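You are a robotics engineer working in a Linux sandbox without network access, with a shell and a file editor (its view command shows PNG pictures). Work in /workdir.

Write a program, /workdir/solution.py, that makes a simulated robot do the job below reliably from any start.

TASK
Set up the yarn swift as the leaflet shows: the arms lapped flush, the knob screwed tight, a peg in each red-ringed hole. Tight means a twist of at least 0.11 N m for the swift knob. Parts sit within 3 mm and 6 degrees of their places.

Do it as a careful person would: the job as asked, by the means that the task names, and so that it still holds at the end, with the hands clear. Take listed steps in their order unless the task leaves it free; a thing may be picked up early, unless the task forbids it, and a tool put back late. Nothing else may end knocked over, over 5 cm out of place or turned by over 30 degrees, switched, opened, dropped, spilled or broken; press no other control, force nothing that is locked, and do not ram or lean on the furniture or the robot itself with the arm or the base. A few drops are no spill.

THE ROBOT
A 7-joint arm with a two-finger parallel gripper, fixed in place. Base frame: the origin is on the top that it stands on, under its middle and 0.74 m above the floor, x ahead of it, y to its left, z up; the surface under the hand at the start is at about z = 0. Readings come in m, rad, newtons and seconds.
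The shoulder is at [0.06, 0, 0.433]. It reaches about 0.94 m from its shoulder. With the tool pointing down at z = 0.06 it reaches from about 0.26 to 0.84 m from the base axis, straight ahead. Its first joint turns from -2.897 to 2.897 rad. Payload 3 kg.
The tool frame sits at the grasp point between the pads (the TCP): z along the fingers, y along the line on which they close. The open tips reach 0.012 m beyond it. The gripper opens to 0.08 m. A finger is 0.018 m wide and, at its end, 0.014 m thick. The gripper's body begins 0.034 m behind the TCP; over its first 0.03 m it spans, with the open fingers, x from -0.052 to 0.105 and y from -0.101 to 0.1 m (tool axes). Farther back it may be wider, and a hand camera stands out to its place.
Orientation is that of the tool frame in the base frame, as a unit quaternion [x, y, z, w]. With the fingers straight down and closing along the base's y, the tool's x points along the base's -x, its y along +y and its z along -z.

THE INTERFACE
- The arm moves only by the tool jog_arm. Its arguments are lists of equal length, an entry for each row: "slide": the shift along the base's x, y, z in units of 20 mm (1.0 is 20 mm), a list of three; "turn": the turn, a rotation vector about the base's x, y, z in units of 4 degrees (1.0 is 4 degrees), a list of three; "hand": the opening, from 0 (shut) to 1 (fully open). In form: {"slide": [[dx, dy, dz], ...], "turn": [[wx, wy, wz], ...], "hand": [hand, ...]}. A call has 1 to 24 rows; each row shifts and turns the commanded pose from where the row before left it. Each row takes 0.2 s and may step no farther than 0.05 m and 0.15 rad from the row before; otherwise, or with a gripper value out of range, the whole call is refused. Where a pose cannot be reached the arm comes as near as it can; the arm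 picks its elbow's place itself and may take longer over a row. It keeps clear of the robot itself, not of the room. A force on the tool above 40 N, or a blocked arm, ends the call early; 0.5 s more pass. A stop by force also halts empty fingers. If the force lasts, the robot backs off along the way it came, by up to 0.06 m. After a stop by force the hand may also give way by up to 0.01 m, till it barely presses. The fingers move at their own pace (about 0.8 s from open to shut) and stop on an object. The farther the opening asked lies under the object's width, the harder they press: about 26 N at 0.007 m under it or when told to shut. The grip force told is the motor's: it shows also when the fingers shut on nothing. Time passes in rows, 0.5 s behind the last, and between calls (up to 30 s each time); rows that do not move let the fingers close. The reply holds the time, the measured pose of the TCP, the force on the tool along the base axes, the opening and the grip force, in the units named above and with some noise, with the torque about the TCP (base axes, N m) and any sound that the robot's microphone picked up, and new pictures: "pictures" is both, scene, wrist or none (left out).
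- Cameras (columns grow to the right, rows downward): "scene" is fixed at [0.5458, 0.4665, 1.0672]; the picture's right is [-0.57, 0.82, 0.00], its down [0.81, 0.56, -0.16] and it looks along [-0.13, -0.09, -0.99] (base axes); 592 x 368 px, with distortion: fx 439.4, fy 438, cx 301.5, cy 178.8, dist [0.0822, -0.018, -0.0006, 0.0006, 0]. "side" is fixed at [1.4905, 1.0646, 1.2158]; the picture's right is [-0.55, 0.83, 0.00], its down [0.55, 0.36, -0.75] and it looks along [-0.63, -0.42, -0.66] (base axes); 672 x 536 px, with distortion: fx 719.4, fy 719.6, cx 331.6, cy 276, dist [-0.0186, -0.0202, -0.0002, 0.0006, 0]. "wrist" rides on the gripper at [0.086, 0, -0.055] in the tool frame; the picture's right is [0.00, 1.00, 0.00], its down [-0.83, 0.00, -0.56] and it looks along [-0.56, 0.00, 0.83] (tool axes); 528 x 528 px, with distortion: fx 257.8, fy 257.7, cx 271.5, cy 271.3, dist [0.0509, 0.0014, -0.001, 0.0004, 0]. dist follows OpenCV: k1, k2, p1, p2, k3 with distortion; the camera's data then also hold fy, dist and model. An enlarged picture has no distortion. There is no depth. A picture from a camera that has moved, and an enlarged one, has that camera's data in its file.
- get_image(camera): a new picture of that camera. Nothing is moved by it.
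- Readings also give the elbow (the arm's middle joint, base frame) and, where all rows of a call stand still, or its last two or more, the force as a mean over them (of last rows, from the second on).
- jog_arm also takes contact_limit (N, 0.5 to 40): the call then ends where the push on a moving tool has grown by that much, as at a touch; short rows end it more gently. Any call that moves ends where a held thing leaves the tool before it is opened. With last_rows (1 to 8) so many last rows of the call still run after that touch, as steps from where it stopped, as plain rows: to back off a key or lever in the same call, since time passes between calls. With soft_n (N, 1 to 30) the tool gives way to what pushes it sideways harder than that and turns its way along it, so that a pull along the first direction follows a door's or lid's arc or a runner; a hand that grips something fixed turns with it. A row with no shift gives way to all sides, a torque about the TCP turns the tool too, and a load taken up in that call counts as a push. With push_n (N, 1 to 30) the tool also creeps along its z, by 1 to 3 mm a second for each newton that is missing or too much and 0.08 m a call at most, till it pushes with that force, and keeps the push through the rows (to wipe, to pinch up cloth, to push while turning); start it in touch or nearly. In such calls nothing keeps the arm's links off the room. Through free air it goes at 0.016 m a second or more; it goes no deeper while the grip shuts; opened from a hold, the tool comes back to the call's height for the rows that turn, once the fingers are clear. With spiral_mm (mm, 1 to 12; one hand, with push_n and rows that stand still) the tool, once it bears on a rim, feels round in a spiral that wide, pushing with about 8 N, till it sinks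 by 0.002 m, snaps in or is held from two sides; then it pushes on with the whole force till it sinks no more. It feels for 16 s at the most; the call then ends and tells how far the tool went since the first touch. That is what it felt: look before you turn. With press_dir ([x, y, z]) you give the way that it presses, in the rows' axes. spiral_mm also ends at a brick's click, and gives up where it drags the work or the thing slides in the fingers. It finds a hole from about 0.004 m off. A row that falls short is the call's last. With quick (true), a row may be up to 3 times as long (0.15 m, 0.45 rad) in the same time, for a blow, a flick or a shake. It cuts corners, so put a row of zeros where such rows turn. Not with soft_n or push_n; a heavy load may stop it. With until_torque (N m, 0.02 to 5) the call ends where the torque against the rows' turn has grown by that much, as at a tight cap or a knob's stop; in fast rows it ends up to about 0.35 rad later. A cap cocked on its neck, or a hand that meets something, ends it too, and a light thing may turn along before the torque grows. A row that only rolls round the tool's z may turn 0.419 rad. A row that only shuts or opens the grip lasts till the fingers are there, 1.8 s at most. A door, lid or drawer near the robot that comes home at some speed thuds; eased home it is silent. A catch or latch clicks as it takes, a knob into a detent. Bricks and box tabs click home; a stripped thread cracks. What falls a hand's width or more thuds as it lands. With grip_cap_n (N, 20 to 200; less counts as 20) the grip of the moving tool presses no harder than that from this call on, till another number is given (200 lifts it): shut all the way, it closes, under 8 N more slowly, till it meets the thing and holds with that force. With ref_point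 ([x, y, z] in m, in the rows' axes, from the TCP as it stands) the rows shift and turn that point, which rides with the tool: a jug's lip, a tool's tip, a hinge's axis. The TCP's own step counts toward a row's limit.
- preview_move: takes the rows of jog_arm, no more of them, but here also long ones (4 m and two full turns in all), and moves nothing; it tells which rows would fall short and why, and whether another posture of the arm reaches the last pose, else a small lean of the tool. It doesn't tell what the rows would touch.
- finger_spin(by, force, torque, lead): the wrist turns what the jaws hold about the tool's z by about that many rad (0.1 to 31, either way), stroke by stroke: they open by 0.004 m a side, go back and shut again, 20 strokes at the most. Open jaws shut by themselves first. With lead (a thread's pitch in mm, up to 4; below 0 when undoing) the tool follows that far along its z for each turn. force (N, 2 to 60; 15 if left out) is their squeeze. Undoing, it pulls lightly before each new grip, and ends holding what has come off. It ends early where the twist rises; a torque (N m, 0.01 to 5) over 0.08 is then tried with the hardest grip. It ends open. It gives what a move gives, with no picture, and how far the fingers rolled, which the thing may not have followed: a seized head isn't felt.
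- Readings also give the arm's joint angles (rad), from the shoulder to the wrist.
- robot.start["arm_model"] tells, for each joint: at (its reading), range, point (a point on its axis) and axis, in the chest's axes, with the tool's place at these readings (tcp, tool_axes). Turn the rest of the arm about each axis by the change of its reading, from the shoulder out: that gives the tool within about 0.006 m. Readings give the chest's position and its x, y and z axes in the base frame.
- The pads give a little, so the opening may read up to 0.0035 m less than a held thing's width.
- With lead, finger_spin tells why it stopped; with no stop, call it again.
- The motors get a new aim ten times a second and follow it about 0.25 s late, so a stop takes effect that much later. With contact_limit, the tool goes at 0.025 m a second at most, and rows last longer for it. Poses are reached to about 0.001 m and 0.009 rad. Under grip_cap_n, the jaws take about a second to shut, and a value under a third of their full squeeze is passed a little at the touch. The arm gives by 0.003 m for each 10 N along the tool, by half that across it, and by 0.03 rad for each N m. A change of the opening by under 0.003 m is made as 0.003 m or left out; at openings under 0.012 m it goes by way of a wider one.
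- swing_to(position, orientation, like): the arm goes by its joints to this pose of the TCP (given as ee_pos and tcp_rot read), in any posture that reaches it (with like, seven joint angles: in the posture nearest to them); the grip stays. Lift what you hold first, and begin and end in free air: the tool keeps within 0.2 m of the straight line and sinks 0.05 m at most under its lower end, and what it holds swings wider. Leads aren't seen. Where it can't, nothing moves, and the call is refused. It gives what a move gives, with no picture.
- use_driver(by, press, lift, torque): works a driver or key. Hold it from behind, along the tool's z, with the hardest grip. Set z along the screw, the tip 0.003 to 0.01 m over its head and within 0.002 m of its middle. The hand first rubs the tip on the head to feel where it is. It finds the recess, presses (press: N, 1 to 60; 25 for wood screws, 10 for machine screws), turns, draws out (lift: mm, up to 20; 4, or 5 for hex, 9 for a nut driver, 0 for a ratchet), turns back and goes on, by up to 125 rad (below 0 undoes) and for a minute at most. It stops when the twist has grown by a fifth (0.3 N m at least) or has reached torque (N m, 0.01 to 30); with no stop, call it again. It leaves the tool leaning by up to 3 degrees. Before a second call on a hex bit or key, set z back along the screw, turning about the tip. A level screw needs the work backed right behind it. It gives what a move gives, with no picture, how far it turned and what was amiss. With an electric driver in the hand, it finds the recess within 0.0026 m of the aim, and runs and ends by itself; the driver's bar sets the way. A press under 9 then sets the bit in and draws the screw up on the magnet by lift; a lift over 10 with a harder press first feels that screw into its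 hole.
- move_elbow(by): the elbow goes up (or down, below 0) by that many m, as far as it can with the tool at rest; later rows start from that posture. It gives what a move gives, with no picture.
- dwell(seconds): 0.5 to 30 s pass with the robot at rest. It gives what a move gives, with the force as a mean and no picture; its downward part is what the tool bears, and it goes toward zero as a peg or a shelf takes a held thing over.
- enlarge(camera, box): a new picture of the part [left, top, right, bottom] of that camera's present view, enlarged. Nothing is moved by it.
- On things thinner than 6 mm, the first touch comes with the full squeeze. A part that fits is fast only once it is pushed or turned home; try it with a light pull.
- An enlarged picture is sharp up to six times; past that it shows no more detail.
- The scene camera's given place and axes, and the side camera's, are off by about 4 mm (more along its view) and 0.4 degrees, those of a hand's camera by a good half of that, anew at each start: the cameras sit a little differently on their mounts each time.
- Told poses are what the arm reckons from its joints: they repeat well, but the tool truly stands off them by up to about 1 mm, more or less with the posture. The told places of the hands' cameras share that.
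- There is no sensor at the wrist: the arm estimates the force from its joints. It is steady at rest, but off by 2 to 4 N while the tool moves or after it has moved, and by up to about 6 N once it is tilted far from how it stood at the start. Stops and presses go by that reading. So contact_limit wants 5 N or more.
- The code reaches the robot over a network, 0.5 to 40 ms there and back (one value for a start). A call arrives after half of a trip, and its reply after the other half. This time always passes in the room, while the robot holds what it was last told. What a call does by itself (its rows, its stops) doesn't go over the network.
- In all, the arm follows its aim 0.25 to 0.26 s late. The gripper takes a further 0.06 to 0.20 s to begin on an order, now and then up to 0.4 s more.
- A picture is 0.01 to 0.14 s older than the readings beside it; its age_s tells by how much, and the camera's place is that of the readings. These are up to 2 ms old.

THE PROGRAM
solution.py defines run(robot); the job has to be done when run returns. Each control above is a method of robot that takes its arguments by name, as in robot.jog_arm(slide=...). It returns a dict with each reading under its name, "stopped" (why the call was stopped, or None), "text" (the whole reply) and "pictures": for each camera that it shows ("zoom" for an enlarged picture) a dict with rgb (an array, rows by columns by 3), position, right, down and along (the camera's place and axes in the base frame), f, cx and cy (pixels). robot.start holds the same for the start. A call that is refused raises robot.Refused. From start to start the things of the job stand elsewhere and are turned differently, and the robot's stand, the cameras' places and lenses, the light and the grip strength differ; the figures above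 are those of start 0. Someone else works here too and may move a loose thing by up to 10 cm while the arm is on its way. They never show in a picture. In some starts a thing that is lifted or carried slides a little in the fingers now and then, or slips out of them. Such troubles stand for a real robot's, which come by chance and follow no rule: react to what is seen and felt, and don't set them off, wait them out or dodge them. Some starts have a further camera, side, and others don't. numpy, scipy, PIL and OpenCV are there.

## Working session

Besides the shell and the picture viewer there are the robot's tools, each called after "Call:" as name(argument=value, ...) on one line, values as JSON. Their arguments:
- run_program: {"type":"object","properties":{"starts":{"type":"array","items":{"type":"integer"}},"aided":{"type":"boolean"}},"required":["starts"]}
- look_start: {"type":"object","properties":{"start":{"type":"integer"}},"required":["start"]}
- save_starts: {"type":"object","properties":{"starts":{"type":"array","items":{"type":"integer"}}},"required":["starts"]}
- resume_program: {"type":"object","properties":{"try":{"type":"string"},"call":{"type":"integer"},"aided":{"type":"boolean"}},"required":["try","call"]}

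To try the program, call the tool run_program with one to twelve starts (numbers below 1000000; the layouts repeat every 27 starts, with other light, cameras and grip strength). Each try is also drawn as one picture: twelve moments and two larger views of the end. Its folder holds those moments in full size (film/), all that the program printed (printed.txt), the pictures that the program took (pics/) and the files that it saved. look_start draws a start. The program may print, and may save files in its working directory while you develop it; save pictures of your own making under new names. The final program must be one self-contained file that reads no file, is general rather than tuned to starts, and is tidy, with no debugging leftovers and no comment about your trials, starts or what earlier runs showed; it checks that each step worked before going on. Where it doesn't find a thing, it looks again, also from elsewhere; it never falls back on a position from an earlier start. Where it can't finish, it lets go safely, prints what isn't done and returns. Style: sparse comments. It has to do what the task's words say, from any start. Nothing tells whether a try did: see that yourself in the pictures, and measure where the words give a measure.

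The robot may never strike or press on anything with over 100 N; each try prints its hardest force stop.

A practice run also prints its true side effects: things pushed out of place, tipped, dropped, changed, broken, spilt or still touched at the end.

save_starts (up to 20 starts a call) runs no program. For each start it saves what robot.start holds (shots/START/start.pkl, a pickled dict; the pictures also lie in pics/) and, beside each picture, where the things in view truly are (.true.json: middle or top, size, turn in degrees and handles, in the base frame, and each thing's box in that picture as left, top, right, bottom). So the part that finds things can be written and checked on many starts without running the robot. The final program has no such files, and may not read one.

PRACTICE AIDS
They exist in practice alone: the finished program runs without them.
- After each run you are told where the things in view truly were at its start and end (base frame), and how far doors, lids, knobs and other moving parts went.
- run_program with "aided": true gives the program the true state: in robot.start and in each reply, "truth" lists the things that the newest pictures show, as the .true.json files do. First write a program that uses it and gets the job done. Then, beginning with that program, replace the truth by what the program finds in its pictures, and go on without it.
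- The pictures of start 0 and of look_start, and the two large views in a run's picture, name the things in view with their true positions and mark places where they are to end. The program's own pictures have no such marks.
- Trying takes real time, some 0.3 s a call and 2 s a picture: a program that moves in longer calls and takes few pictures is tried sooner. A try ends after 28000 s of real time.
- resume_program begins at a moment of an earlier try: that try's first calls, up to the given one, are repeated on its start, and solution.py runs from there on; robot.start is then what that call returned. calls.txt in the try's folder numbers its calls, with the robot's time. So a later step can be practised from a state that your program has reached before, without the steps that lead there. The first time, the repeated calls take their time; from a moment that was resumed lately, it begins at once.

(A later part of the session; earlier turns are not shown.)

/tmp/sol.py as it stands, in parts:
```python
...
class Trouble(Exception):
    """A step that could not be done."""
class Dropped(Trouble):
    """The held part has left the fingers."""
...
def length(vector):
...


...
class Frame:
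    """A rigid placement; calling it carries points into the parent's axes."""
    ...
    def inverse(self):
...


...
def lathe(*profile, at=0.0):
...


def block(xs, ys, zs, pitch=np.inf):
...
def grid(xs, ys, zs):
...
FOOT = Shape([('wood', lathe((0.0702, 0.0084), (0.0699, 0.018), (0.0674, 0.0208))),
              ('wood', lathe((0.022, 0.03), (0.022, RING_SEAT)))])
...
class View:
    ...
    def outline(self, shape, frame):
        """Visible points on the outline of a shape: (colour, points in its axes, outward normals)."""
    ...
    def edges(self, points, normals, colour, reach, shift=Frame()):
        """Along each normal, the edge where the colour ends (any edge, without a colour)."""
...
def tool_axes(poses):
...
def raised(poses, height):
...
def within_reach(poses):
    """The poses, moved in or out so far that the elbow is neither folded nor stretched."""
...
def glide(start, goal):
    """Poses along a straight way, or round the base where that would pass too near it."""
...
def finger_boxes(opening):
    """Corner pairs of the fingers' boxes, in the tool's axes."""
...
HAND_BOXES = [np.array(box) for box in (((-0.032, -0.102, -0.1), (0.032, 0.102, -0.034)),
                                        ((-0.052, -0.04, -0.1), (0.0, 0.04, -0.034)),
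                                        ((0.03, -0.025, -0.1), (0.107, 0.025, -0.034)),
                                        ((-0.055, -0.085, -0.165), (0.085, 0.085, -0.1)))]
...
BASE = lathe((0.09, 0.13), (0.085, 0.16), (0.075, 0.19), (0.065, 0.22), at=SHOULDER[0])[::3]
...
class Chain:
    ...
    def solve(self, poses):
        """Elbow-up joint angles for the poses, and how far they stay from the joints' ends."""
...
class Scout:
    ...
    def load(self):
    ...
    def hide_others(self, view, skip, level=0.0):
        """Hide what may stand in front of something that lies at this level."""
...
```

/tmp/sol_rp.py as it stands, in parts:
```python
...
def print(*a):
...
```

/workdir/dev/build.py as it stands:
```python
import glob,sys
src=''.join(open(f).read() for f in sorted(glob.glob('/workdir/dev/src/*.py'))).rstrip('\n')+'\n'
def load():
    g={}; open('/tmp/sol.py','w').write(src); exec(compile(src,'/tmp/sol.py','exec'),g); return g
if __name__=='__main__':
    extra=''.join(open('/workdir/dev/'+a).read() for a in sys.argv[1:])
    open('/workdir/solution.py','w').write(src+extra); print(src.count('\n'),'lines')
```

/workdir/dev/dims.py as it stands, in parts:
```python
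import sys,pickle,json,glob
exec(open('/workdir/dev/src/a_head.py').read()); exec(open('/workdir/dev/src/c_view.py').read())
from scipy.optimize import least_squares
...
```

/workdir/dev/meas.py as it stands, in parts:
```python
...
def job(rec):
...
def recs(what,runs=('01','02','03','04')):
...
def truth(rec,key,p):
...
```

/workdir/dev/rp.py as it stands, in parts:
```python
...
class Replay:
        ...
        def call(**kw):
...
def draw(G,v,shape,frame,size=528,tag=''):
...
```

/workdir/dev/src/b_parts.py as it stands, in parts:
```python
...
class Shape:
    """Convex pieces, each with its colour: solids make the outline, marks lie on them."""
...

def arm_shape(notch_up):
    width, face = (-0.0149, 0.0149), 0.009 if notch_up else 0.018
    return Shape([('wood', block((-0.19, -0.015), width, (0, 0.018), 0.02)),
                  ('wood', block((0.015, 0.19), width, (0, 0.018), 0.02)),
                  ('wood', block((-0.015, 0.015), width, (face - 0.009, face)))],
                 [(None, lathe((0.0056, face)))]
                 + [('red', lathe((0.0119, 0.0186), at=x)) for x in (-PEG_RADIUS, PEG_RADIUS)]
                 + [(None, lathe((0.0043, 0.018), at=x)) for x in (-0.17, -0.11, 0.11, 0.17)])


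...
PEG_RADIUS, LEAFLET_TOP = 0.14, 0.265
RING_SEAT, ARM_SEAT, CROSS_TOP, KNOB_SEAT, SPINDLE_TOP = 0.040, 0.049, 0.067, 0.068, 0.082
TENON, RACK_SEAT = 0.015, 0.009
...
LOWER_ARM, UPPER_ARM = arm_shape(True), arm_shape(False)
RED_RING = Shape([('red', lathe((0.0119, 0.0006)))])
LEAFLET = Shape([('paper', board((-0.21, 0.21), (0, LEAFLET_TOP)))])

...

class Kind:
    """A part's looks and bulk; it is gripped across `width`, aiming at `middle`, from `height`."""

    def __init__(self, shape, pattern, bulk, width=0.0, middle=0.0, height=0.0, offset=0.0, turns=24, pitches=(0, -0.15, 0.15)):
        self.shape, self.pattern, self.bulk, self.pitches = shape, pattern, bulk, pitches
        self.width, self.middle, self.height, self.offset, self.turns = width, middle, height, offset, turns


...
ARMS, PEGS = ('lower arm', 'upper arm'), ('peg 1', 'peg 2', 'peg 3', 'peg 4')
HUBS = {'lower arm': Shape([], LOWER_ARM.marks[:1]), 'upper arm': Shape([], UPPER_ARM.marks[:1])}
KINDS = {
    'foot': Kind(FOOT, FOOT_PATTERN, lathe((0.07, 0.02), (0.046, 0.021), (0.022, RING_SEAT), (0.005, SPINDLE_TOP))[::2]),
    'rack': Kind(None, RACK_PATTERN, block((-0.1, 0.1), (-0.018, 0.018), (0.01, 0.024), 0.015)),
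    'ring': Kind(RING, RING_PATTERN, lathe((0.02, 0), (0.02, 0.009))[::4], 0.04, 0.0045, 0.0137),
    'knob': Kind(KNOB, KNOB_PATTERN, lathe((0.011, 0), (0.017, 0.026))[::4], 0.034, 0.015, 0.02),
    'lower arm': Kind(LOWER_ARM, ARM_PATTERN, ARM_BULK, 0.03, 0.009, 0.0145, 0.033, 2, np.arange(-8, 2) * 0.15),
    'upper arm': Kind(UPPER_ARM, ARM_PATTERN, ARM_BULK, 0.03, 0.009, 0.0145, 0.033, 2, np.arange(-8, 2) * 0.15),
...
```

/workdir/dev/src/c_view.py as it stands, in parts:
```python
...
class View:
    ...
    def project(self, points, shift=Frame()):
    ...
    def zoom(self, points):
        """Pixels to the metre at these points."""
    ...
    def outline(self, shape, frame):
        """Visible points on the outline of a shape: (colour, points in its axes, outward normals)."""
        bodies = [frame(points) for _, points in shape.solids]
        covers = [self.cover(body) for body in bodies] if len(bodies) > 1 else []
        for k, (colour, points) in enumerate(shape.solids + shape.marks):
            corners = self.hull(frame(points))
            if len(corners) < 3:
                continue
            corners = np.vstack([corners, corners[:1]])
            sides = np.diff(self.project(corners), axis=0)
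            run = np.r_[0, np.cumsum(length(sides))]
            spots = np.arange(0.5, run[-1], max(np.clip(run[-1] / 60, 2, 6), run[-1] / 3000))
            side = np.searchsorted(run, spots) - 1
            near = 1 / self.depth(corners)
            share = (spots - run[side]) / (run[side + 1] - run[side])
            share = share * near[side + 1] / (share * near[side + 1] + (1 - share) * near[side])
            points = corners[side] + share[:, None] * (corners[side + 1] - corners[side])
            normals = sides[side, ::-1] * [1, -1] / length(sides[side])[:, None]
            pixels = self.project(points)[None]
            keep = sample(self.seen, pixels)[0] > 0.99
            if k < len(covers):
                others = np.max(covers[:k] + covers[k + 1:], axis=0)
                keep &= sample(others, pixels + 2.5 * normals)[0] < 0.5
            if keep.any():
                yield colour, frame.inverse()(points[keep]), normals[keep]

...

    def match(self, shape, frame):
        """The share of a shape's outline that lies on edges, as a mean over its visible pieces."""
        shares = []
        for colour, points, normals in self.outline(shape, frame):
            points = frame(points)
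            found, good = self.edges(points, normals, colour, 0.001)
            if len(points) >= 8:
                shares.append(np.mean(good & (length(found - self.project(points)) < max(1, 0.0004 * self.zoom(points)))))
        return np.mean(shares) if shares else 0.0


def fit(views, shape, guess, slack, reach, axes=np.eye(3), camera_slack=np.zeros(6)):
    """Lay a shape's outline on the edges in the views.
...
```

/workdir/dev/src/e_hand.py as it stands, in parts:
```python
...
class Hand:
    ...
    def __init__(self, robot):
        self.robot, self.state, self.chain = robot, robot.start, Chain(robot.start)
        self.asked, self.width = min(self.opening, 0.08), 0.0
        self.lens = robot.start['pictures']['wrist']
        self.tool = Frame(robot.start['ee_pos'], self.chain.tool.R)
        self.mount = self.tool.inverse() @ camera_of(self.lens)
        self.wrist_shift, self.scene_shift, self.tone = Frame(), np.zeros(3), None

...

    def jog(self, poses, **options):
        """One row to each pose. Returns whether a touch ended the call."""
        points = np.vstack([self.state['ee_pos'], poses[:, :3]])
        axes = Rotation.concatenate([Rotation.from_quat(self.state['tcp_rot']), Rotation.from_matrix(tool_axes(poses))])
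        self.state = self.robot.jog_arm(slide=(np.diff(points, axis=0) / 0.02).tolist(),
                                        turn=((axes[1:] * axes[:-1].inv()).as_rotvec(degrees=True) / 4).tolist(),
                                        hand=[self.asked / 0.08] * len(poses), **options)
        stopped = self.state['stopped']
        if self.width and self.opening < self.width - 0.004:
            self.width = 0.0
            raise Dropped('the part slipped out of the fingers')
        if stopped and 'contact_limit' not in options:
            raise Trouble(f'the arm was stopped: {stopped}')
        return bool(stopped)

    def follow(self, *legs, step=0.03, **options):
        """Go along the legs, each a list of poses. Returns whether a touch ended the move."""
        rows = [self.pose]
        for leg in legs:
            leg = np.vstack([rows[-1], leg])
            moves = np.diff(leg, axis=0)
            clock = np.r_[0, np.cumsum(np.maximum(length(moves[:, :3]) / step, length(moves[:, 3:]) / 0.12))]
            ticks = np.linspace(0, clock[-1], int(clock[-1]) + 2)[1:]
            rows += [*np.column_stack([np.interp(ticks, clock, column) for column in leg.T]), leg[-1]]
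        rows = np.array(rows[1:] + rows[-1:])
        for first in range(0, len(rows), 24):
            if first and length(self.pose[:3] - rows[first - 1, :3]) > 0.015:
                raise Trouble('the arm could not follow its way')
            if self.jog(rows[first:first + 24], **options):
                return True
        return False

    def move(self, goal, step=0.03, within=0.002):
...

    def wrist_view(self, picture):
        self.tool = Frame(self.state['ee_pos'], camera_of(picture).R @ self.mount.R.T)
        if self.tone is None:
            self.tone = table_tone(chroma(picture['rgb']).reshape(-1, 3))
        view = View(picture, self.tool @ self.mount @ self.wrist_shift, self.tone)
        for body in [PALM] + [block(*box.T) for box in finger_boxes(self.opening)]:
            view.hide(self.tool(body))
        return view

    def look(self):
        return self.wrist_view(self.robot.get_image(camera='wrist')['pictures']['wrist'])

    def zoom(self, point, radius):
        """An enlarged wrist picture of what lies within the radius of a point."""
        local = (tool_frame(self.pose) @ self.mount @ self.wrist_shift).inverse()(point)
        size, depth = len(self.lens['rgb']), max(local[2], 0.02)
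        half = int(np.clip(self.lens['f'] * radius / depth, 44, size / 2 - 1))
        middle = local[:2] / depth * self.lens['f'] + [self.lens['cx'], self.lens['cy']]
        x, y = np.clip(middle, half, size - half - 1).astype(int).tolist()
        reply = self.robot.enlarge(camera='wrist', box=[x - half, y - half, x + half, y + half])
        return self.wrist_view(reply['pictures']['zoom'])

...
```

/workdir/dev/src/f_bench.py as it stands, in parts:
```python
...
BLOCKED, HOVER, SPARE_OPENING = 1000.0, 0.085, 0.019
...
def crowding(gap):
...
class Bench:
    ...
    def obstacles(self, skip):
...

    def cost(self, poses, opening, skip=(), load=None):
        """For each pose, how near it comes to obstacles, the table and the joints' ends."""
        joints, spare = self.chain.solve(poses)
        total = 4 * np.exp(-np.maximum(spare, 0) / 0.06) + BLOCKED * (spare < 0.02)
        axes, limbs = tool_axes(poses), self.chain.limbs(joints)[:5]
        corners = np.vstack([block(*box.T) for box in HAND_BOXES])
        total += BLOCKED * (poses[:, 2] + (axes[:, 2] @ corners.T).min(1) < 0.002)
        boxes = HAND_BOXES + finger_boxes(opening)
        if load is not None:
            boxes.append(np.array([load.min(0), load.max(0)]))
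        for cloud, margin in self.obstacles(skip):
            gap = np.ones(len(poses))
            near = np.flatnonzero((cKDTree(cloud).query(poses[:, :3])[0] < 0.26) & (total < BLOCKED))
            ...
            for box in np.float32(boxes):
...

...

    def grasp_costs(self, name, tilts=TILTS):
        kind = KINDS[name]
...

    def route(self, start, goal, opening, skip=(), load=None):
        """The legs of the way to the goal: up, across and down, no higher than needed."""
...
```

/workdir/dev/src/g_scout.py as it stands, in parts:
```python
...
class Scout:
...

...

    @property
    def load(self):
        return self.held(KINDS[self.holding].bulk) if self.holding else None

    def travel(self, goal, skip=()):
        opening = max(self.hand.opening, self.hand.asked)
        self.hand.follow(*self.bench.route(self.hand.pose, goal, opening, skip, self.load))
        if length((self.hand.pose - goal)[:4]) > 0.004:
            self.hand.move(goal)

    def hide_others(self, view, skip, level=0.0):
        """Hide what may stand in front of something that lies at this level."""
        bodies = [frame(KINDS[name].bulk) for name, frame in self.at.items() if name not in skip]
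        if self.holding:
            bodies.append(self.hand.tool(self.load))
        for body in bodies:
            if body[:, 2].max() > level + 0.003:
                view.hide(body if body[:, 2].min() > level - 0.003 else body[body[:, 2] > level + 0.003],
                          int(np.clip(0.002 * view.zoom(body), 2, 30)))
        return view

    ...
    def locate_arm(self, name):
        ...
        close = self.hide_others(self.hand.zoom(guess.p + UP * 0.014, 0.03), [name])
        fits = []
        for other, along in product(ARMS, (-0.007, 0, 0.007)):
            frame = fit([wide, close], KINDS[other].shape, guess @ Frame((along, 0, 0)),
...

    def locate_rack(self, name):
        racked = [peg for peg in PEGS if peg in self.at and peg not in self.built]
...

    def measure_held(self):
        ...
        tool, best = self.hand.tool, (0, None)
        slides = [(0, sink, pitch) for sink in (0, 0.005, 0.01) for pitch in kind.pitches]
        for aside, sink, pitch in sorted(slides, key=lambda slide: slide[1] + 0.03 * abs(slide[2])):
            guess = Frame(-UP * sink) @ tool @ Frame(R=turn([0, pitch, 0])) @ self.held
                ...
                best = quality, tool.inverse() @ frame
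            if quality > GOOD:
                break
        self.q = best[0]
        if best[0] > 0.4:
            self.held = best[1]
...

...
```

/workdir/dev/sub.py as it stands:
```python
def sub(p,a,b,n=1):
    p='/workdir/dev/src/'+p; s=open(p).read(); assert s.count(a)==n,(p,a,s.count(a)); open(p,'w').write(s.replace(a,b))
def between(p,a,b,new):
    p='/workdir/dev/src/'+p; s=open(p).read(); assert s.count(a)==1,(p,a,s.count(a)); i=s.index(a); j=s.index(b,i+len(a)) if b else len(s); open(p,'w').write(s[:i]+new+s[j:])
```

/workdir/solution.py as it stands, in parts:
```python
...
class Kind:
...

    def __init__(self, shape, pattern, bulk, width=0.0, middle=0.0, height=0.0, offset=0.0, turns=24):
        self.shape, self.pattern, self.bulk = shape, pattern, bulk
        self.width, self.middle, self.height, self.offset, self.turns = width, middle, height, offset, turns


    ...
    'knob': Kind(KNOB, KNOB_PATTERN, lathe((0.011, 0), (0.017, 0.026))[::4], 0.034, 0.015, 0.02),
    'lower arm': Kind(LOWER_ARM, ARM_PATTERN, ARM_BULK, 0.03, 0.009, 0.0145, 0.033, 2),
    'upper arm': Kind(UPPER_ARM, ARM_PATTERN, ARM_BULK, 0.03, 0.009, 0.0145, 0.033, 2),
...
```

View /workdir/view/r.png

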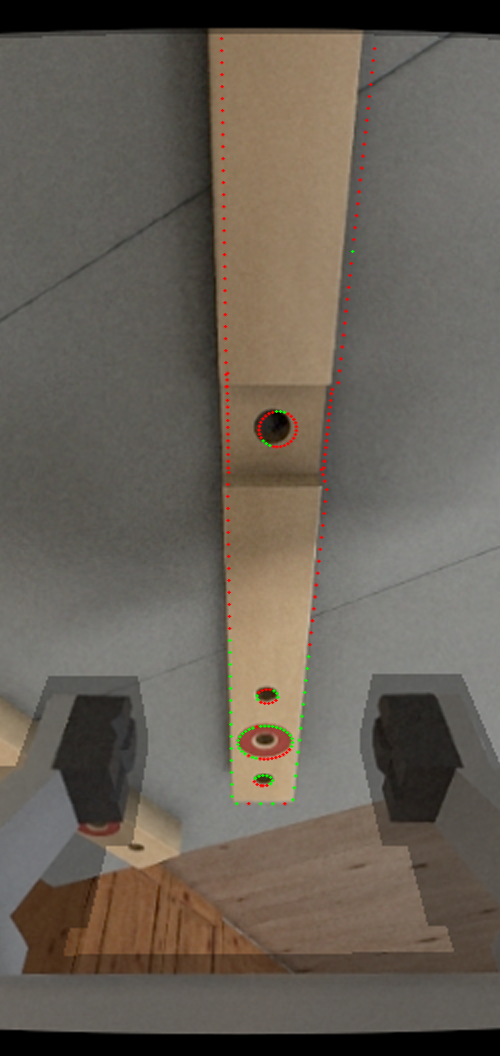

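```bash
cd /workdir/dev; cat > q.py <<'E'
import json,glob,numpy as np
for s in range(27):
    T={}
    for f in glob.glob(f'/workdir/shots/{s if s!=7 else 34}/pics/*.true.json'):
        d=json.load(open(f)); d=d if isinstance(d,list) else d.get('things',d)
        for t in d: T[(t['name'],tuple(t['centre']))]=t
    T=list(T.values())
    mine=[t for t in T if any(k in t['name'] for k in('swift','yarn','thrust'))]
    oth=[t for t in T if t not in mine]
    foot=[t for t in mine if 'foot' in t['name']]
    o=[]
    for t in oth:
        d=min(np.hypot(*(np.subtract(t['centre'],m['centre'])[:2])) for m in mine)
        o.append(f"{t['name'][-9:]}{[round(c,2) for c in t['centre'][:2]]}h{t['foot_top_z'][1]:.2f}d{d:.2f}")
    print(s,foot[0]['centre'][:2] if foot else None,len(mine),' '.join(x for x in o if float(x.split('h')[-1][:4])>.1 or 1)[:330])
E
python3 q.py | cut -c1-260; cat x1.py | head -30
```

```text
0 [0.271, 0.42] 9 tern cane[-0.12, 0.42]h0.09d0.21 tern cane[-0.12, 0.38]h0.09d0.21 tern cane[-0.12, 0.46]h0.09d0.20 tern cane[-0.12, 0.34]h0.09d0.20 tern cane[-0.12, 0.3]h0.09d0.19 tern cane[-0.12, 0.27]h0.09d0.20
1 [0.563, 0.069] 9 
2 [0.645, 0.045] 9 tern cane[0.23, 0.33]h0.09d0.20 tern cane[0.25, 0.35]h0.09d0.21 tern cane[0.2, 0.3]h0.09d0.19 tern cane[0.28, 0.38]h0.09d0.23 tern cane[0.17, 0.27]h0.09d0.20
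3 [0.484, 0.024] 9 leaflet[0.32, 0.27]h0.27d0.29
4 [0.359, 0.358] 9 tern cane[-0.12, 0.46]h0.09d0.25 tern cane[-0.12, 0.42]h0.09d0.22 tern cane[-0.12, 0.38]h0.09d0.21 tern cane[-0.12, 0.34]h0.09d0.20 tern cane[-0.12, 0.3]h0.09d0.19 tern cane[-0.12, 0.27]h0.09d0.20
5 None 0 
6 [0.564, 0.127] 9 tern cane[0.23, 0.33]h0.09d0.20 tern cane[0.25, 0.35]h0.09d0.21 tern cane[0.2, 0.3]h0.09d0.19 tern cane[0.28, 0.38]h0.09d0.23 tern cane[0.17, 0.27]h0.09d0.20 tern cane[0.31, 0.41]h0.09d0.25
7 [0.549, 0.216] 9 tern cane[-0.12, 0.42]h0.09d0.15 tern cane[-0.12, 0.46]h0.09d0.16 tern cane[-0.12, 0.38]h0.09d0.16 tern cane[-0.12, 0.34]h0.09d0.17 tern cane[-0.12, 0.3]h0.09d0.18 tern cane[-0.12, 0.27]h0.09d0.20 urled nut[-0.21, 0.28]h0.02d0.27
8 [0.414, -0.325] 9 tern cane[0.46, 0.22]h0.09d0.25 tern cane[0.42, 0.22]h0.09d0.22 tern cane[0.38, 0.22]h0.09d0.19 tern cane[0.3, 0.22]h0.09d0.15 tern cane[0.27, 0.22]h0.09d0.14 tern ring[0.42, 0.35]h0.01d0.32 urled nut[0.28, 0.31]h0.02d0.23
9 None 0 
10 None 0 
11 [0.364, -0.175] 9 
12 [0.597, -0.101] 9 leaflet[0.31, 0.25]h0.27d0.21  geranium[0.11, 0.54]h0.26d0.55
13 [0.439, -0.394] 9 leaflet[0.05, -0.46]h0.27d0.36
14 [0.268, 0.365] 9 leaflet[0.03, 0.46]h0.27d0.25
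15 [0.392, 0.361] 9 tern cane[-0.12, 0.38]h0.09d0.21 tern cane[-0.12, 0.42]h0.09d0.22 tern cane[-0.12, 0.34]h0.09d0.20 tern cane[-0.12, 0.46]h0.09d0.24 tern cane[-0.12, 0.3]h0.09d0.19 tern cane[-0.12, 0.27]h0.09d0.20 urled nut[-0.21, 0.28]h0.02d0.28
16 [0.538, -0.082] 9 leaflet[0.38, -0.32]h0.27d0.29
17 None 0 
18 [0.443, 0.384] 9 leaflet[0.44, -0.0]h0.27d0.20
19 [0.704, -0.095] 9 tern cane[0.28, 0.38]h0.09d0.23 tern cane[0.31, 0.41]h0.09d0.25 tern cane[0.25, 0.35]h0.09d0.21 tern cane[0.23, 0.33]h0.09d0.20 tern cane[0.2, 0.3]h0.09d0.19 tern cane[0.17, 0.27]h0.09d0.20 tern ring[0.19, 0.47]h0.01d0.34
20 [0.488, 0.227] 9 
21 [0.469, -0.064] 9 
22 [0.333, 0.249] 9 leaflet[0.44, -0.02]h0.27d0.29
23 [0.234, 0.457] 9 
24 [0.279, -0.339] 9 leaflet[0.38, -0.03]h0.27d0.33  geranium[0.51, 0.35]h0.26d0.66
25 [0.414, -0.136] 9 tern cane[0.2, 0.37]h0.09d0.15 tern cane[0.17, 0.34]h0.09d0.16 tern cane[0.15, 0.32]h0.09d0.17 tern cane[0.12, 0.29]h0.09d0.19
26 [0.44, 0.355] 9 leaflet[0.14, 0.44]h0.27d0.24  geranium[-0.3, 0.46]h0.26d0.66


import pickle,os
def run(robot):
    np.set_printoptions(precision=3,suppress=True,linewidth=200)
    try: print('can read', len(pickle.load(open('/workdir/shots/1/start.pkl','rb'))))
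    except Exception as e: print(e)
    h=Hand(robot); b=Bench(h.chain)
    def show(t): print(t,h.state['t'],h.pose,np.array(h.state['joint angles']),h.state['elbow'],[l[:150] for l in h.state['text'].split('\n') if 'reach' in l or 'swing' in l or 'posture' in l])
    def swing(p):
        q=h.chain.solve(p[None])[0][0]
        try: h.state=robot.swing_to(position=p[:3].tolist(),orientation=Rotation.from_matrix(tool_axes(p)).as_quat().tolist(),like=q.tolist())
        except robot.Refused as e: print('refused',e)
        print('want',q)
    A=np.array([0.2926,-0.209,0.1,-0.5777,0]); B=np.array([0.53,0.133,0.32,-0.39,0])
    h.follow(glide(h.pose,within_reach(raised(A,.1))),glide(within_reach(raised(A,.1)),A)); show('A')
    h.state=robot.move_elbow(by=0.3); show('elbow')
    a=within_reach(raised(A,.22))
    h.follow(glide(A,a)); show('a')
    P=glide(a,B)
    for k in range(0,len(P),6): h.follow(P[k:k+6]); show('g')
    h.state=robot.move_elbow(by=0.3); show('elbow')
    swing(B); show('swing')
    swing(a); show('swing a')
    C=np.array([0.3,0.3,0.36,2.5,0]); swing(C); show('swing c')
    h.follow(glide(C,np.array([0.3,-0.3,0.36,-2,0]))); show('g')
    h.state=robot.move_elbow(by=0.3); show('elbow')
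    h.follow(glide(h.pose,np.array([0.55,-0.2,0.3,-2,0]))); show('g')
    swing(h.pose); show('swing')
```

```bash
cd /workdir/dev; cat > p.py <<'E'
from sub import *
# ---- parts
sub('b_parts.py',"""                 [(None, lathe((0.0056, face)))]
                 + [('red'""","""                 hub_marks(notch_up)
                 + [('red'""")
sub('b_parts.py',"def arm_shape(notch_up):",'''def hub_marks(notch_up):
    shoulders = [(None, block((x, x), (-0.012, 0.012), (0.018, 0.018))) for x in (-0.015, 0.015)]
    return [(None, lathe((0.0056, 0.009 if notch_up else 0.018)))] + shoulders * notch_up


def arm_shape(notch_up):''')
sub('b_parts.py',"Shape([], LOWER_ARM.marks[:1]), 'upper arm': Shape([], UPPER_ARM.marks[:1])","Shape([], hub_marks(True)), 'upper arm': Shape([], hub_marks(False))")
sub('b_parts.py',"RED_RING = Shape([('red', lathe((0.0119, 0.0006)))])\n","")
sub('b_parts.py',"120)\n\n\n\nclass Kind","120)\n\n\nclass Kind")
sub('b_parts.py',"RING_SEAT, ARM_SEAT, CROSS_TOP, KNOB_SEAT, SPINDLE_TOP = 0.040, 0.049, 0.067, 0.068, 0.082","RING_SEAT, ARM_SEAT, CROSS_TOP, KNOB_SEAT, THREAD_START, SPINDLE_TOP = 0.040, 0.049, 0.067, 0.068, 0.0753, 0.082")
sub('b_parts.py',"offset=0.0, turns=24, pitches=(0, -0.15, 0.15)):","offset=0.0, turns=24):")
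sub('b_parts.py',"        self.shape, self.pattern, self.bulk, self.pitches = shape, pattern, bulk, pitches\n","        self.shape, self.pattern, self.bulk = shape, pattern, bulk\n        self.box = np.array([bulk.min(0), bulk.max(0)])\n")
sub('b_parts.py',"0.033, 2, np.arange(-8, 2) * 0.15),","0.033, 2),",2)
sub('c_view.py',"            if len(corners) < 3:\n                continue","            if len(corners) < 2:\n                continue")
# ---- hand
between('e_hand.py',"    def jog(self","    def follow",'''    def note(self, reply, touch=False):
        """Take in the readings after a move. Returns whether a touch ended it."""
        self.state, self.resting = reply, False
        if self.width and self.opening < self.width - 0.004:
            self.width = 0.0
            raise Dropped('a part slipped out of the fingers')
        if reply['stopped'] and not touch:
            raise Trouble(f'the arm was stopped: {reply["stopped"]}')
        return bool(reply['stopped'])

    def jog(self, poses, **options):
        """One row to each pose. Returns whether a touch ended the call."""
        points = np.vstack([self.state['ee_pos'], poses[:, :3]])
        axes = Rotation.concatenate([Rotation.from_quat(self.state['tcp_rot']), Rotation.from_matrix(tool_axes(poses))])
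        reply = self.robot.jog_arm(slide=(np.diff(points, axis=0) / 0.02).tolist(),
                                   turn=((axes[1:] * axes[:-1].inv()).as_rotvec(degrees=True) / 4).tolist(),
                                   hand=[self.asked / 0.08] * len(poses), **options)
        return self.note(reply, 'contact_limit' in options)

    def swing(self, leg):
        """Cross free air by the joints, in short stretches; this keeps the elbow up."""
        stops = leg[np.linspace(0, len(leg) - 1, 2 + len(leg) // 7).round().astype(int)[1:]]
        for pose, joints in zip(stops, self.chain.solve(stops)[0]):
            try:
                self.note(self.robot.swing_to(position=pose[:3].tolist(), like=joints.tolist(),
                                              orientation=Rotation.from_matrix(tool_axes(pose)).as_quat().tolist()))
            except self.robot.Refused:
                self.follow([pose])

''')
sub('e_hand.py',"        self.asked, self.width = min(self.opening, 0.08), 0.0\n","        self.asked, self.width, self.resting = min(self.opening, 0.08), 0.0, True\n")
sub('e_hand.py',"    def wrist_view(self, picture):",'''    def rest(self):
        if not self.resting:
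            self.note(self.robot.dwell(seconds=0.5))
            self.resting = True

    def wrist_view(self, picture):''')
sub('e_hand.py',"    def look(self):\n","    def look(self):\n        self.rest()\n")
sub('e_hand.py','''radius of a point."""\n''','''radius of a point."""\n        self.rest()\n''')
# ---- bench
between('f_bench.py',"    def cost(self","    def grasp_costs",'''    def cost(self, poses, opening, skip=(), load=()):
        """For each pose, how near it comes to obstacles, the table and the joints' ends.

        load lists what rides with the tool, as (frame, box).
        """
        joints, spare = self.chain.solve(poses)
        total = 4 * np.exp(-np.maximum(spare, 0) / 0.06) + BLOCKED * (spare < 0.02)
        axes, limbs = tool_axes(poses), self.chain.limbs(joints)[:5]
        bodies = [(Frame(), box) for box in HAND_BOXES + finger_boxes(opening)] + list(load)
        corners = np.vstack([frame(block(*box.T)) for frame, box in bodies])
        total += BLOCKED * (poses[:, 2] + (axes[:, 2] @ corners.T).min(1) < -0.005)
        for cloud, margin in self.obstacles(skip):
            gap = np.ones(len(poses))
            near = np.flatnonzero((cKDTree(cloud).query(poses[:, :3])[0] < 0.26) & (total < BLOCKED))
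            local = (cloud - poses[near, None, :3]) @ axes[near]
            for frame, box in bodies:
                points = frame.inverse()(local)
                gap[near] = np.minimum(gap[near], length(points - np.clip(points, *box)).min(1))
            tall = cloud[cloud[:, 2] > 0.095]
            for start, end, radius in limbs if len(tall) and cloud is not BASE else ():
                span, offset = (end - start)[:, None], tall - start[:, None]
                share = np.clip((offset * span).sum(2) / (span ** 2).sum(2), 0, 1)
                gap = np.minimum(gap, length(offset - share[..., None] * span).min(1) - radius)
            total += crowding(np.maximum(gap - margin, -0.01))
        return total

    def approach_cost(self, poses, opening, skip=(), load=(), lift=0.03):
        """The cost of coming down to each pose from above."""
        stages = (poses, raised(poses, lift), within_reach(raised(poses, HOVER)))
        return self.cost(np.vstack(stages), opening, skip, load).reshape(3, -1).sum(0) + 12 * abs(poses[:, 4])

''')
between('f_bench.py',"    def route(self",None,'''    def route(self, start, goal, opening, load, sagged):
        """The legs of the way to the goal: up, across and down, no higher than needed."""
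        routes = []
        for height in np.unique(np.maximum((0.0, 0.13, 0.17, 0.21, 0.26, 0.32, 0.4), max(start[2], goal[2]))):
            first, second = (within_reach(raised(pose, height - pose[2])) for pose in (start, goal))
            legs = [glide(start, first), glide(first, second), glide(second, goal)]
            across = self.cost(legs[1], opening, load=load + sagged)
            if across.max() < BLOCKED:
                total = across.sum() + self.cost(np.vstack(legs[::2]), opening, load=load).sum() + 40 * height
                routes.append((total, legs))
                if total < 40 * height + 2:
                    break
        if not routes:
            raise Trouble('there is no free way for the arm')
        return min(routes, key=lambda route: route[0])[1]
''')
# ---- scout
between('g_scout.py',"    @property\n    def load","    def hide_others",'''    @property
    def load(self):
        return [(self.held, KINDS[self.holding].box)] if self.holding else []

    def travel(self, goal):
        """Go to a pose in free air, leaving room for the held part to slide or sag on the way."""
        pitches = (-0.25, -0.5) if self.holding in ARMS else (0.0,)
        sagged = [(Frame((0, 0, 0.01), turn([0, pitch, 0])) @ held, box) for held, box in self.load for pitch in pitches]
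        up, across, down = self.bench.route(self.hand.pose, goal, max(self.hand.opening, self.hand.asked), self.load, sagged)
        if len(across) > 4:
            self.hand.follow(up)
            self.hand.swing(across)
            self.hand.follow(down)
        else:
            self.hand.follow(up, across, down)
        if length((self.hand.pose - goal)[:4]) > 0.004:
            self.hand.move(goal)

''')
sub('g_scout.py',"bodies.append(self.hand.tool(self.load))","bodies.append((self.hand.tool @ self.held)(KINDS[self.holding].bulk))")
between('g_scout.py',"        fits = []\n        for other, along","    def locate_rack",'''        for seen in ARMS:
            starts = [guess @ Frame((along, 0, 0)) for along in np.linspace(-0.015, 0.015, 21)]
            starts.sort(key=lambda start: -close.match(HUBS[seen], start, 0.001))
            frames = [fit([wide, close], KINDS[seen].shape, start, [0.005, 0.002, 0, 0, 0, 0.02], 0.002, guess.R)[0]
                      for start in starts[:2]]
            frame = max(frames, key=lambda frame: close.match(HUBS[seen], frame))
            if close.match(HUBS[seen], frame) > 0.6:
                break
        else:
            return False
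        if seen != name:
            if seen in self.built:
                raise Trouble(f'the {name} lies the wrong way up')
            self.at[name] = self.at[seen]
        self.at[seen] = frame
        return True

''')
sub('c_view.py',"    def match(self, shape, frame):","    def match(self, shape, frame, within=0.0004):")
sub('c_view.py',"""colour, 0.001)
            if len(points) >= 8:
                shares.append(np.mean(good & (length(found - self.project(points)) < max(1, 0.0004 * self.zoom(points)))))""","""colour, 2.5 * within)
            if len(points) >= 8:
                shares.append(np.mean(good & (length(found - self.project(points)) < max(1, within * self.zoom(points)))))""")
sub('g_scout.py',"        slides = [(0, sink, pitch) for sink in (0, 0.005, 0.01) for pitch in kind.pitches]\n        for aside, sink, pitch in sorted(slides, key=lambda slide: slide[1] + 0.03 * abs(slide[2])):","        pitches = np.arange(-8, 2) * 0.15 if self.holding in ARMS else np.arange(-3, 4) * 0.1\n        for sink, pitch in sorted(product((0, 0.005, 0.01), pitches), key=lambda slide: slide[0] + 0.03 * abs(slide[1])):")
sub('g_scout.py',"quality > GOOD","quality > 0.8")
sub('g_scout.py',"        self.q = best[0]\n","")
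sub('g_scout.py',"best[0] > 0.4","best[0] > 0.55",2)
E
python3 p.py; python3 m7.py locate 014 015 | grep arm| cut -c1-190; python3 m7.py measure_cross,measure_foot 014 015 | cut -c1-150 | awk 'NR%2==0'
```

```text
014_start0 55 locate lower arm True [(0.75, [0.95, 0.82])] [0.6, 0.67] chg [-0.1  0.2  0. ] err [-0.3 -0.2]
014_start0 77 locate upper arm True [(0.98, [0.99, 0.98])] [0.24, 0.25, 0.95, 0.93] chg [-0.1  0.2  0. ] err [0.3 0.4]
015_start1 59 locate lower arm True [(0.89, [0.98, 0.85])] [0.7, 0.7] chg [-0.   0.1  0. ] err [0.3 0.7]
015_start1 82 locate upper arm True [(0.99, [0.97, 1.0])] [0.22, 0.08, 1.0, 1.0] chg [ 0.2 -0.1  0. ] err [0.1 0.7]
015_start2 50 locate lower arm False [(0.62, [0.81, 0.66])] [0.6, 0.6, 0.47, 0.12] chg [2.2 7.3 0. ] err [2.1 6.4]
015_start2 72 locate upper arm True [(0.84, [0.83, 0.95])] [0.07, 0.1, 1.0, 1.0] chg [-0. -0.  0.] err [-0.7 -0.4]
015_start2 83 locate upper arm True [(0.92, [0.81, 0.95])] [0.17, 0.17, 0.48, 0.78] chg [0.1 0.3 0. ] err [-1.1 -0.6]
015_start3 42 locate lower arm True [(0.83, [0.99, 0.8])] [0.59, 0.61] chg [ 0.1 -0.1  0. ] err [ 0.3 -0.1]
015_start3 66 locate upper arm True [(0.99, [0.99, 1.0])] [0.21, 0.21, 1.0, 1.0] chg [ 0.2 -0.1  0. ] err [0.  0.3]
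015_start4 75 locate lower arm False [(0.44, [0.51, 0.28])] [0.55, 0.44, 0.32, 0.33] chg [8.7 1.2 0. ] err [ 5.2 -5.7]
015_start5 41 locate lower arm True [(0.85, [0.99, 0.8])] [0.6, 0.61] chg [ 0.1 -0.   0. ] err 
015_start5 65 locate upper arm True [(0.98, [0.98, 1.0])] [0.33, 0.33, 1.0, 1.0] chg [-0.  -0.1  0. ] err 
015_start6 52 locate lower arm True [(0.72, [0.88, 0.82])] [0.6, 0.67] chg [0.  0.3 0. ] err [-1.2  0.4]
015_start6 76 locate upper arm True [(0.99, [0.99, 1.0])] [0.23, 0.22, 1.0, 1.0] chg [-0.2 -0.1  0. ] err [-1.4 -0. ]
014_start0 130 measure_cross lower arm True [(0.97, [0.97, 0.96])]  chg [-0.  0. -0.] err [0.3 0.1]
014_start0 175 measure_cross upper arm True [(1.0, [0.99, 0.99])]  chg [-0. -0. -0.] err [0.6 0.3]
015_start1 94 measure_cross lower arm True [(0.99, [0.93])]  chg [-0.1 -0.2 -0. ] err [ 0.9 -0.8]
015_start1 111 measure_cross lower arm True [(0.97, [0.98])]  chg [ 0.1 -0.   0.1] err [ 0.7 -0. ]
015_start1 131 measure_cross lower arm True [(0.98, [0.98])]  chg [-0. -0.  0.] err [ 0.4 -0. ]
015_start2 94 measure_cross lower arm True [(0.9, [0.72])]  chg [0. 0. 0.] err [-0.3  0.3]
015_start2 161 measure_cross lower arm True [(0.98, [0.95, 1.0])]  chg [-0.  0.  0.] err [-0.2 -0.4]
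015_start2 206 measure_cross upper arm True [(1.0, [1.0, 1.0])]  chg [-0.  0. -0.] err [ 0.1 -0.6]
015_start3 83 measure_cross lower arm True [(1.0, [1.0])]  chg [-0. -0.  0.] err [0.2 0.4]
015_start3 135 measure_cross lower arm True [(0.98, [0.98, 0.98])]  chg [ 0. -0.  0.] err [-0.9  0.3]
015_start3 162 measure_cross lower arm True [(0.99, [1.0, 1.0])]  chg [-0. -0.  0.] err [-0.9  0.2]
015_start3 209 measure_cross upper arm True [(1.0, [1.0, 0.99])]  chg [0. 0. 0.] err [0.7 0.4]
015_start5 78 measure_cross lower arm True [(1.0, [1.0])]  chg [-0.  -0.   0.1] err [0.3 0.3]
015_start5 150 measure_cross lower arm True [(0.99, [1.0, 0.94])]  chg [ 0.  0. -0.] err [-0.5  0.2]
015_start5 197 measure_cross upper arm True [(1.0, [1.0, 1.0])]  chg [-0.  0. -0.] err [-0.1 -1. ]
015_start6 139 measure_cross lower arm True [(0.87, [0.49, 0.99])]  chg [0.  0.  0.1] err [ 0.4 -1.6]
015_start6 166 measure_cross lower arm True [(0.99, [0.97, 0.97])]  chg [ 0. -0.  0.] err [-2.5 -0.1]
015_start6 213 measure_cross upper arm True [(1.0, [1.0, 0.98])]  chg [ 0.  0. -0.] err [-1.1 -1. ]
014_start0 65 measure_foot foot True [(1.0, [1.0])]  chg [0.2 0.5 0. ] err [0.4 0.2]
014_start0 107 measure_foot foot True [(0.76, [0.76])]  chg [-0.1  0.1  0. ] err [0.4 0.1]
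015_start1 70 measure_foot foot True [(1.0, [1.0])]  chg [-0. -0.  0.] err [0.3 0.6]
015_start1 99 measure_foot foot True [(1.0, [1.0])]  chg [-0.  0.  0.] err [0.5 0.3]
015_start1 119 measure_foot foot True [(1.0, [1.0])]  chg [-0.  0.  0.] err [0.4 0.3]
015_start1 141 measure_foot foot True [(1.0, [1.0])]  chg [-0.   0.1  0. ] err [0.5 0.4]
015_start2 60 measure_foot foot True [(1.0, [1.0])]  chg [-0. -0.  0.] err [ 0.2 -0.5]
015_start2 115 measure_foot foot True [(0.98, [0.98])]  chg [0. 0. 0.] err [-0.  -0.3]
015_start3 54 measure_foot foot True [(1.0, [1.0])]  chg [-0.  0.  0.] err [ 0.3 -0.2]
015_start3 82 measure_foot foot True [(1.0, [1.0])]  chg [0. 0. 0.] err [ 0.3 -0.3]
015_start3 108 measure_foot foot True [(1.0, [1.0])]  chg [0. 0. 0.] err [ 0.1 -0.1]
015_start4 86 measure_foot foot True [(0.95, [0.97])]  chg [-0.1  0.   0. ] err [0.  0.3]
015_start4 107 measure_foot foot False [(0.29, [0.29])]  chg [0. 0. 0.] err [-0.1  0.5]
015_start5 51 measure_foot foot True [(1.0, [1.0])]  chg [0. 0. 0.] err 
015_start5 101 measure_foot foot True [(0.76, [0.78])]  chg [0.1 0.  0. ] err [ 0.3 -0.3]
015_start6 63 measure_foot foot True [(0.99, [0.99])]  chg [-0.1 -0.   0. ] err [-1.5  0.1]
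015_start6 111 measure_foot foot True [(1.0, [1.0])]  chg [0. 0. 0.] err [-1.2  0.2]
```

```bash
cd /workdir/dev; cat > q.py <<'E'
from meas import *
np.set_printoptions(precision=2)
ims=[]
H=Shape(LOWER_ARM.solids,LOWER_ARM.marks[:1]+LOWER_ARM.marks[3:])
for r in recs('locate',['014','015']):
    if r['args'][0]=='lower arm':
        j=job(r); f=Frame(*r['at1']['lower arm']); t=truth(r,'arm',f.p)
        if t: f.p[:2]=t['centre'][:2]
        c=j.hand.zoom(f.p,.03); f=fit([c],H,f,[.003,.002,0,0,0,.02],.002,f.R)[0]
        out=[]
        for x in(-.015,.015):
            P=f(np.array([(x,y,.018) for y in np.linspace(-.012,.012,15)])); u=c.project(P); d=c.project(P+f.R[:,0]*.001*np.sign(x))-u; n=d/length(d)[:,None]
            q,ok=c.edges(P,n,None,.001); out.append((round(float(np.median((((q-u)*n).sum(1)/length(d))[ok])),2),int(ok.sum())))
        print(r['run'],out,np.sign((c.camera.p-f.p)@f.R[:,0]),[ (len(p)) for _,p,_ in c.outline(HUBS['lower arm'],f)])
        ims.append(rp.draw(G,c,HUBS['lower arm'],f,370))
for r in recs('measure_foot',['015_start4']):
    if r['n1']==107: j=job(r); ims.append(rp.draw(G,j.hide_others(j.hand.look(),['foot']),FOOT,j.at['foot'],370))
rp.grid(ims,cols=4)
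E
python3 q.py
```

```text
014_start0 [(0.38, 15), (0.48, 15)] -1.0 [60, 78, 69]
015_start1 [(0.4, 15), (0.35, 15)] 1.0 [60, 70, 79]
015_start2 [(0.33, 15), (0.49, 15)] -1.0 [60, 78, 70]
015_start3 [(0.4, 15), (0.46, 15)] -1.0 [60, 77, 69]
015_start4 [(0.4, 15), (0.35, 15)] -1.0 [60, 78, 70]
015_start5 [(0.35, 15), (0.47, 15)] -1.0 [60, 77, 69]
015_start6 [(0.36, 15), (0.44, 15)] -1.0 [60, 79, 69]
```

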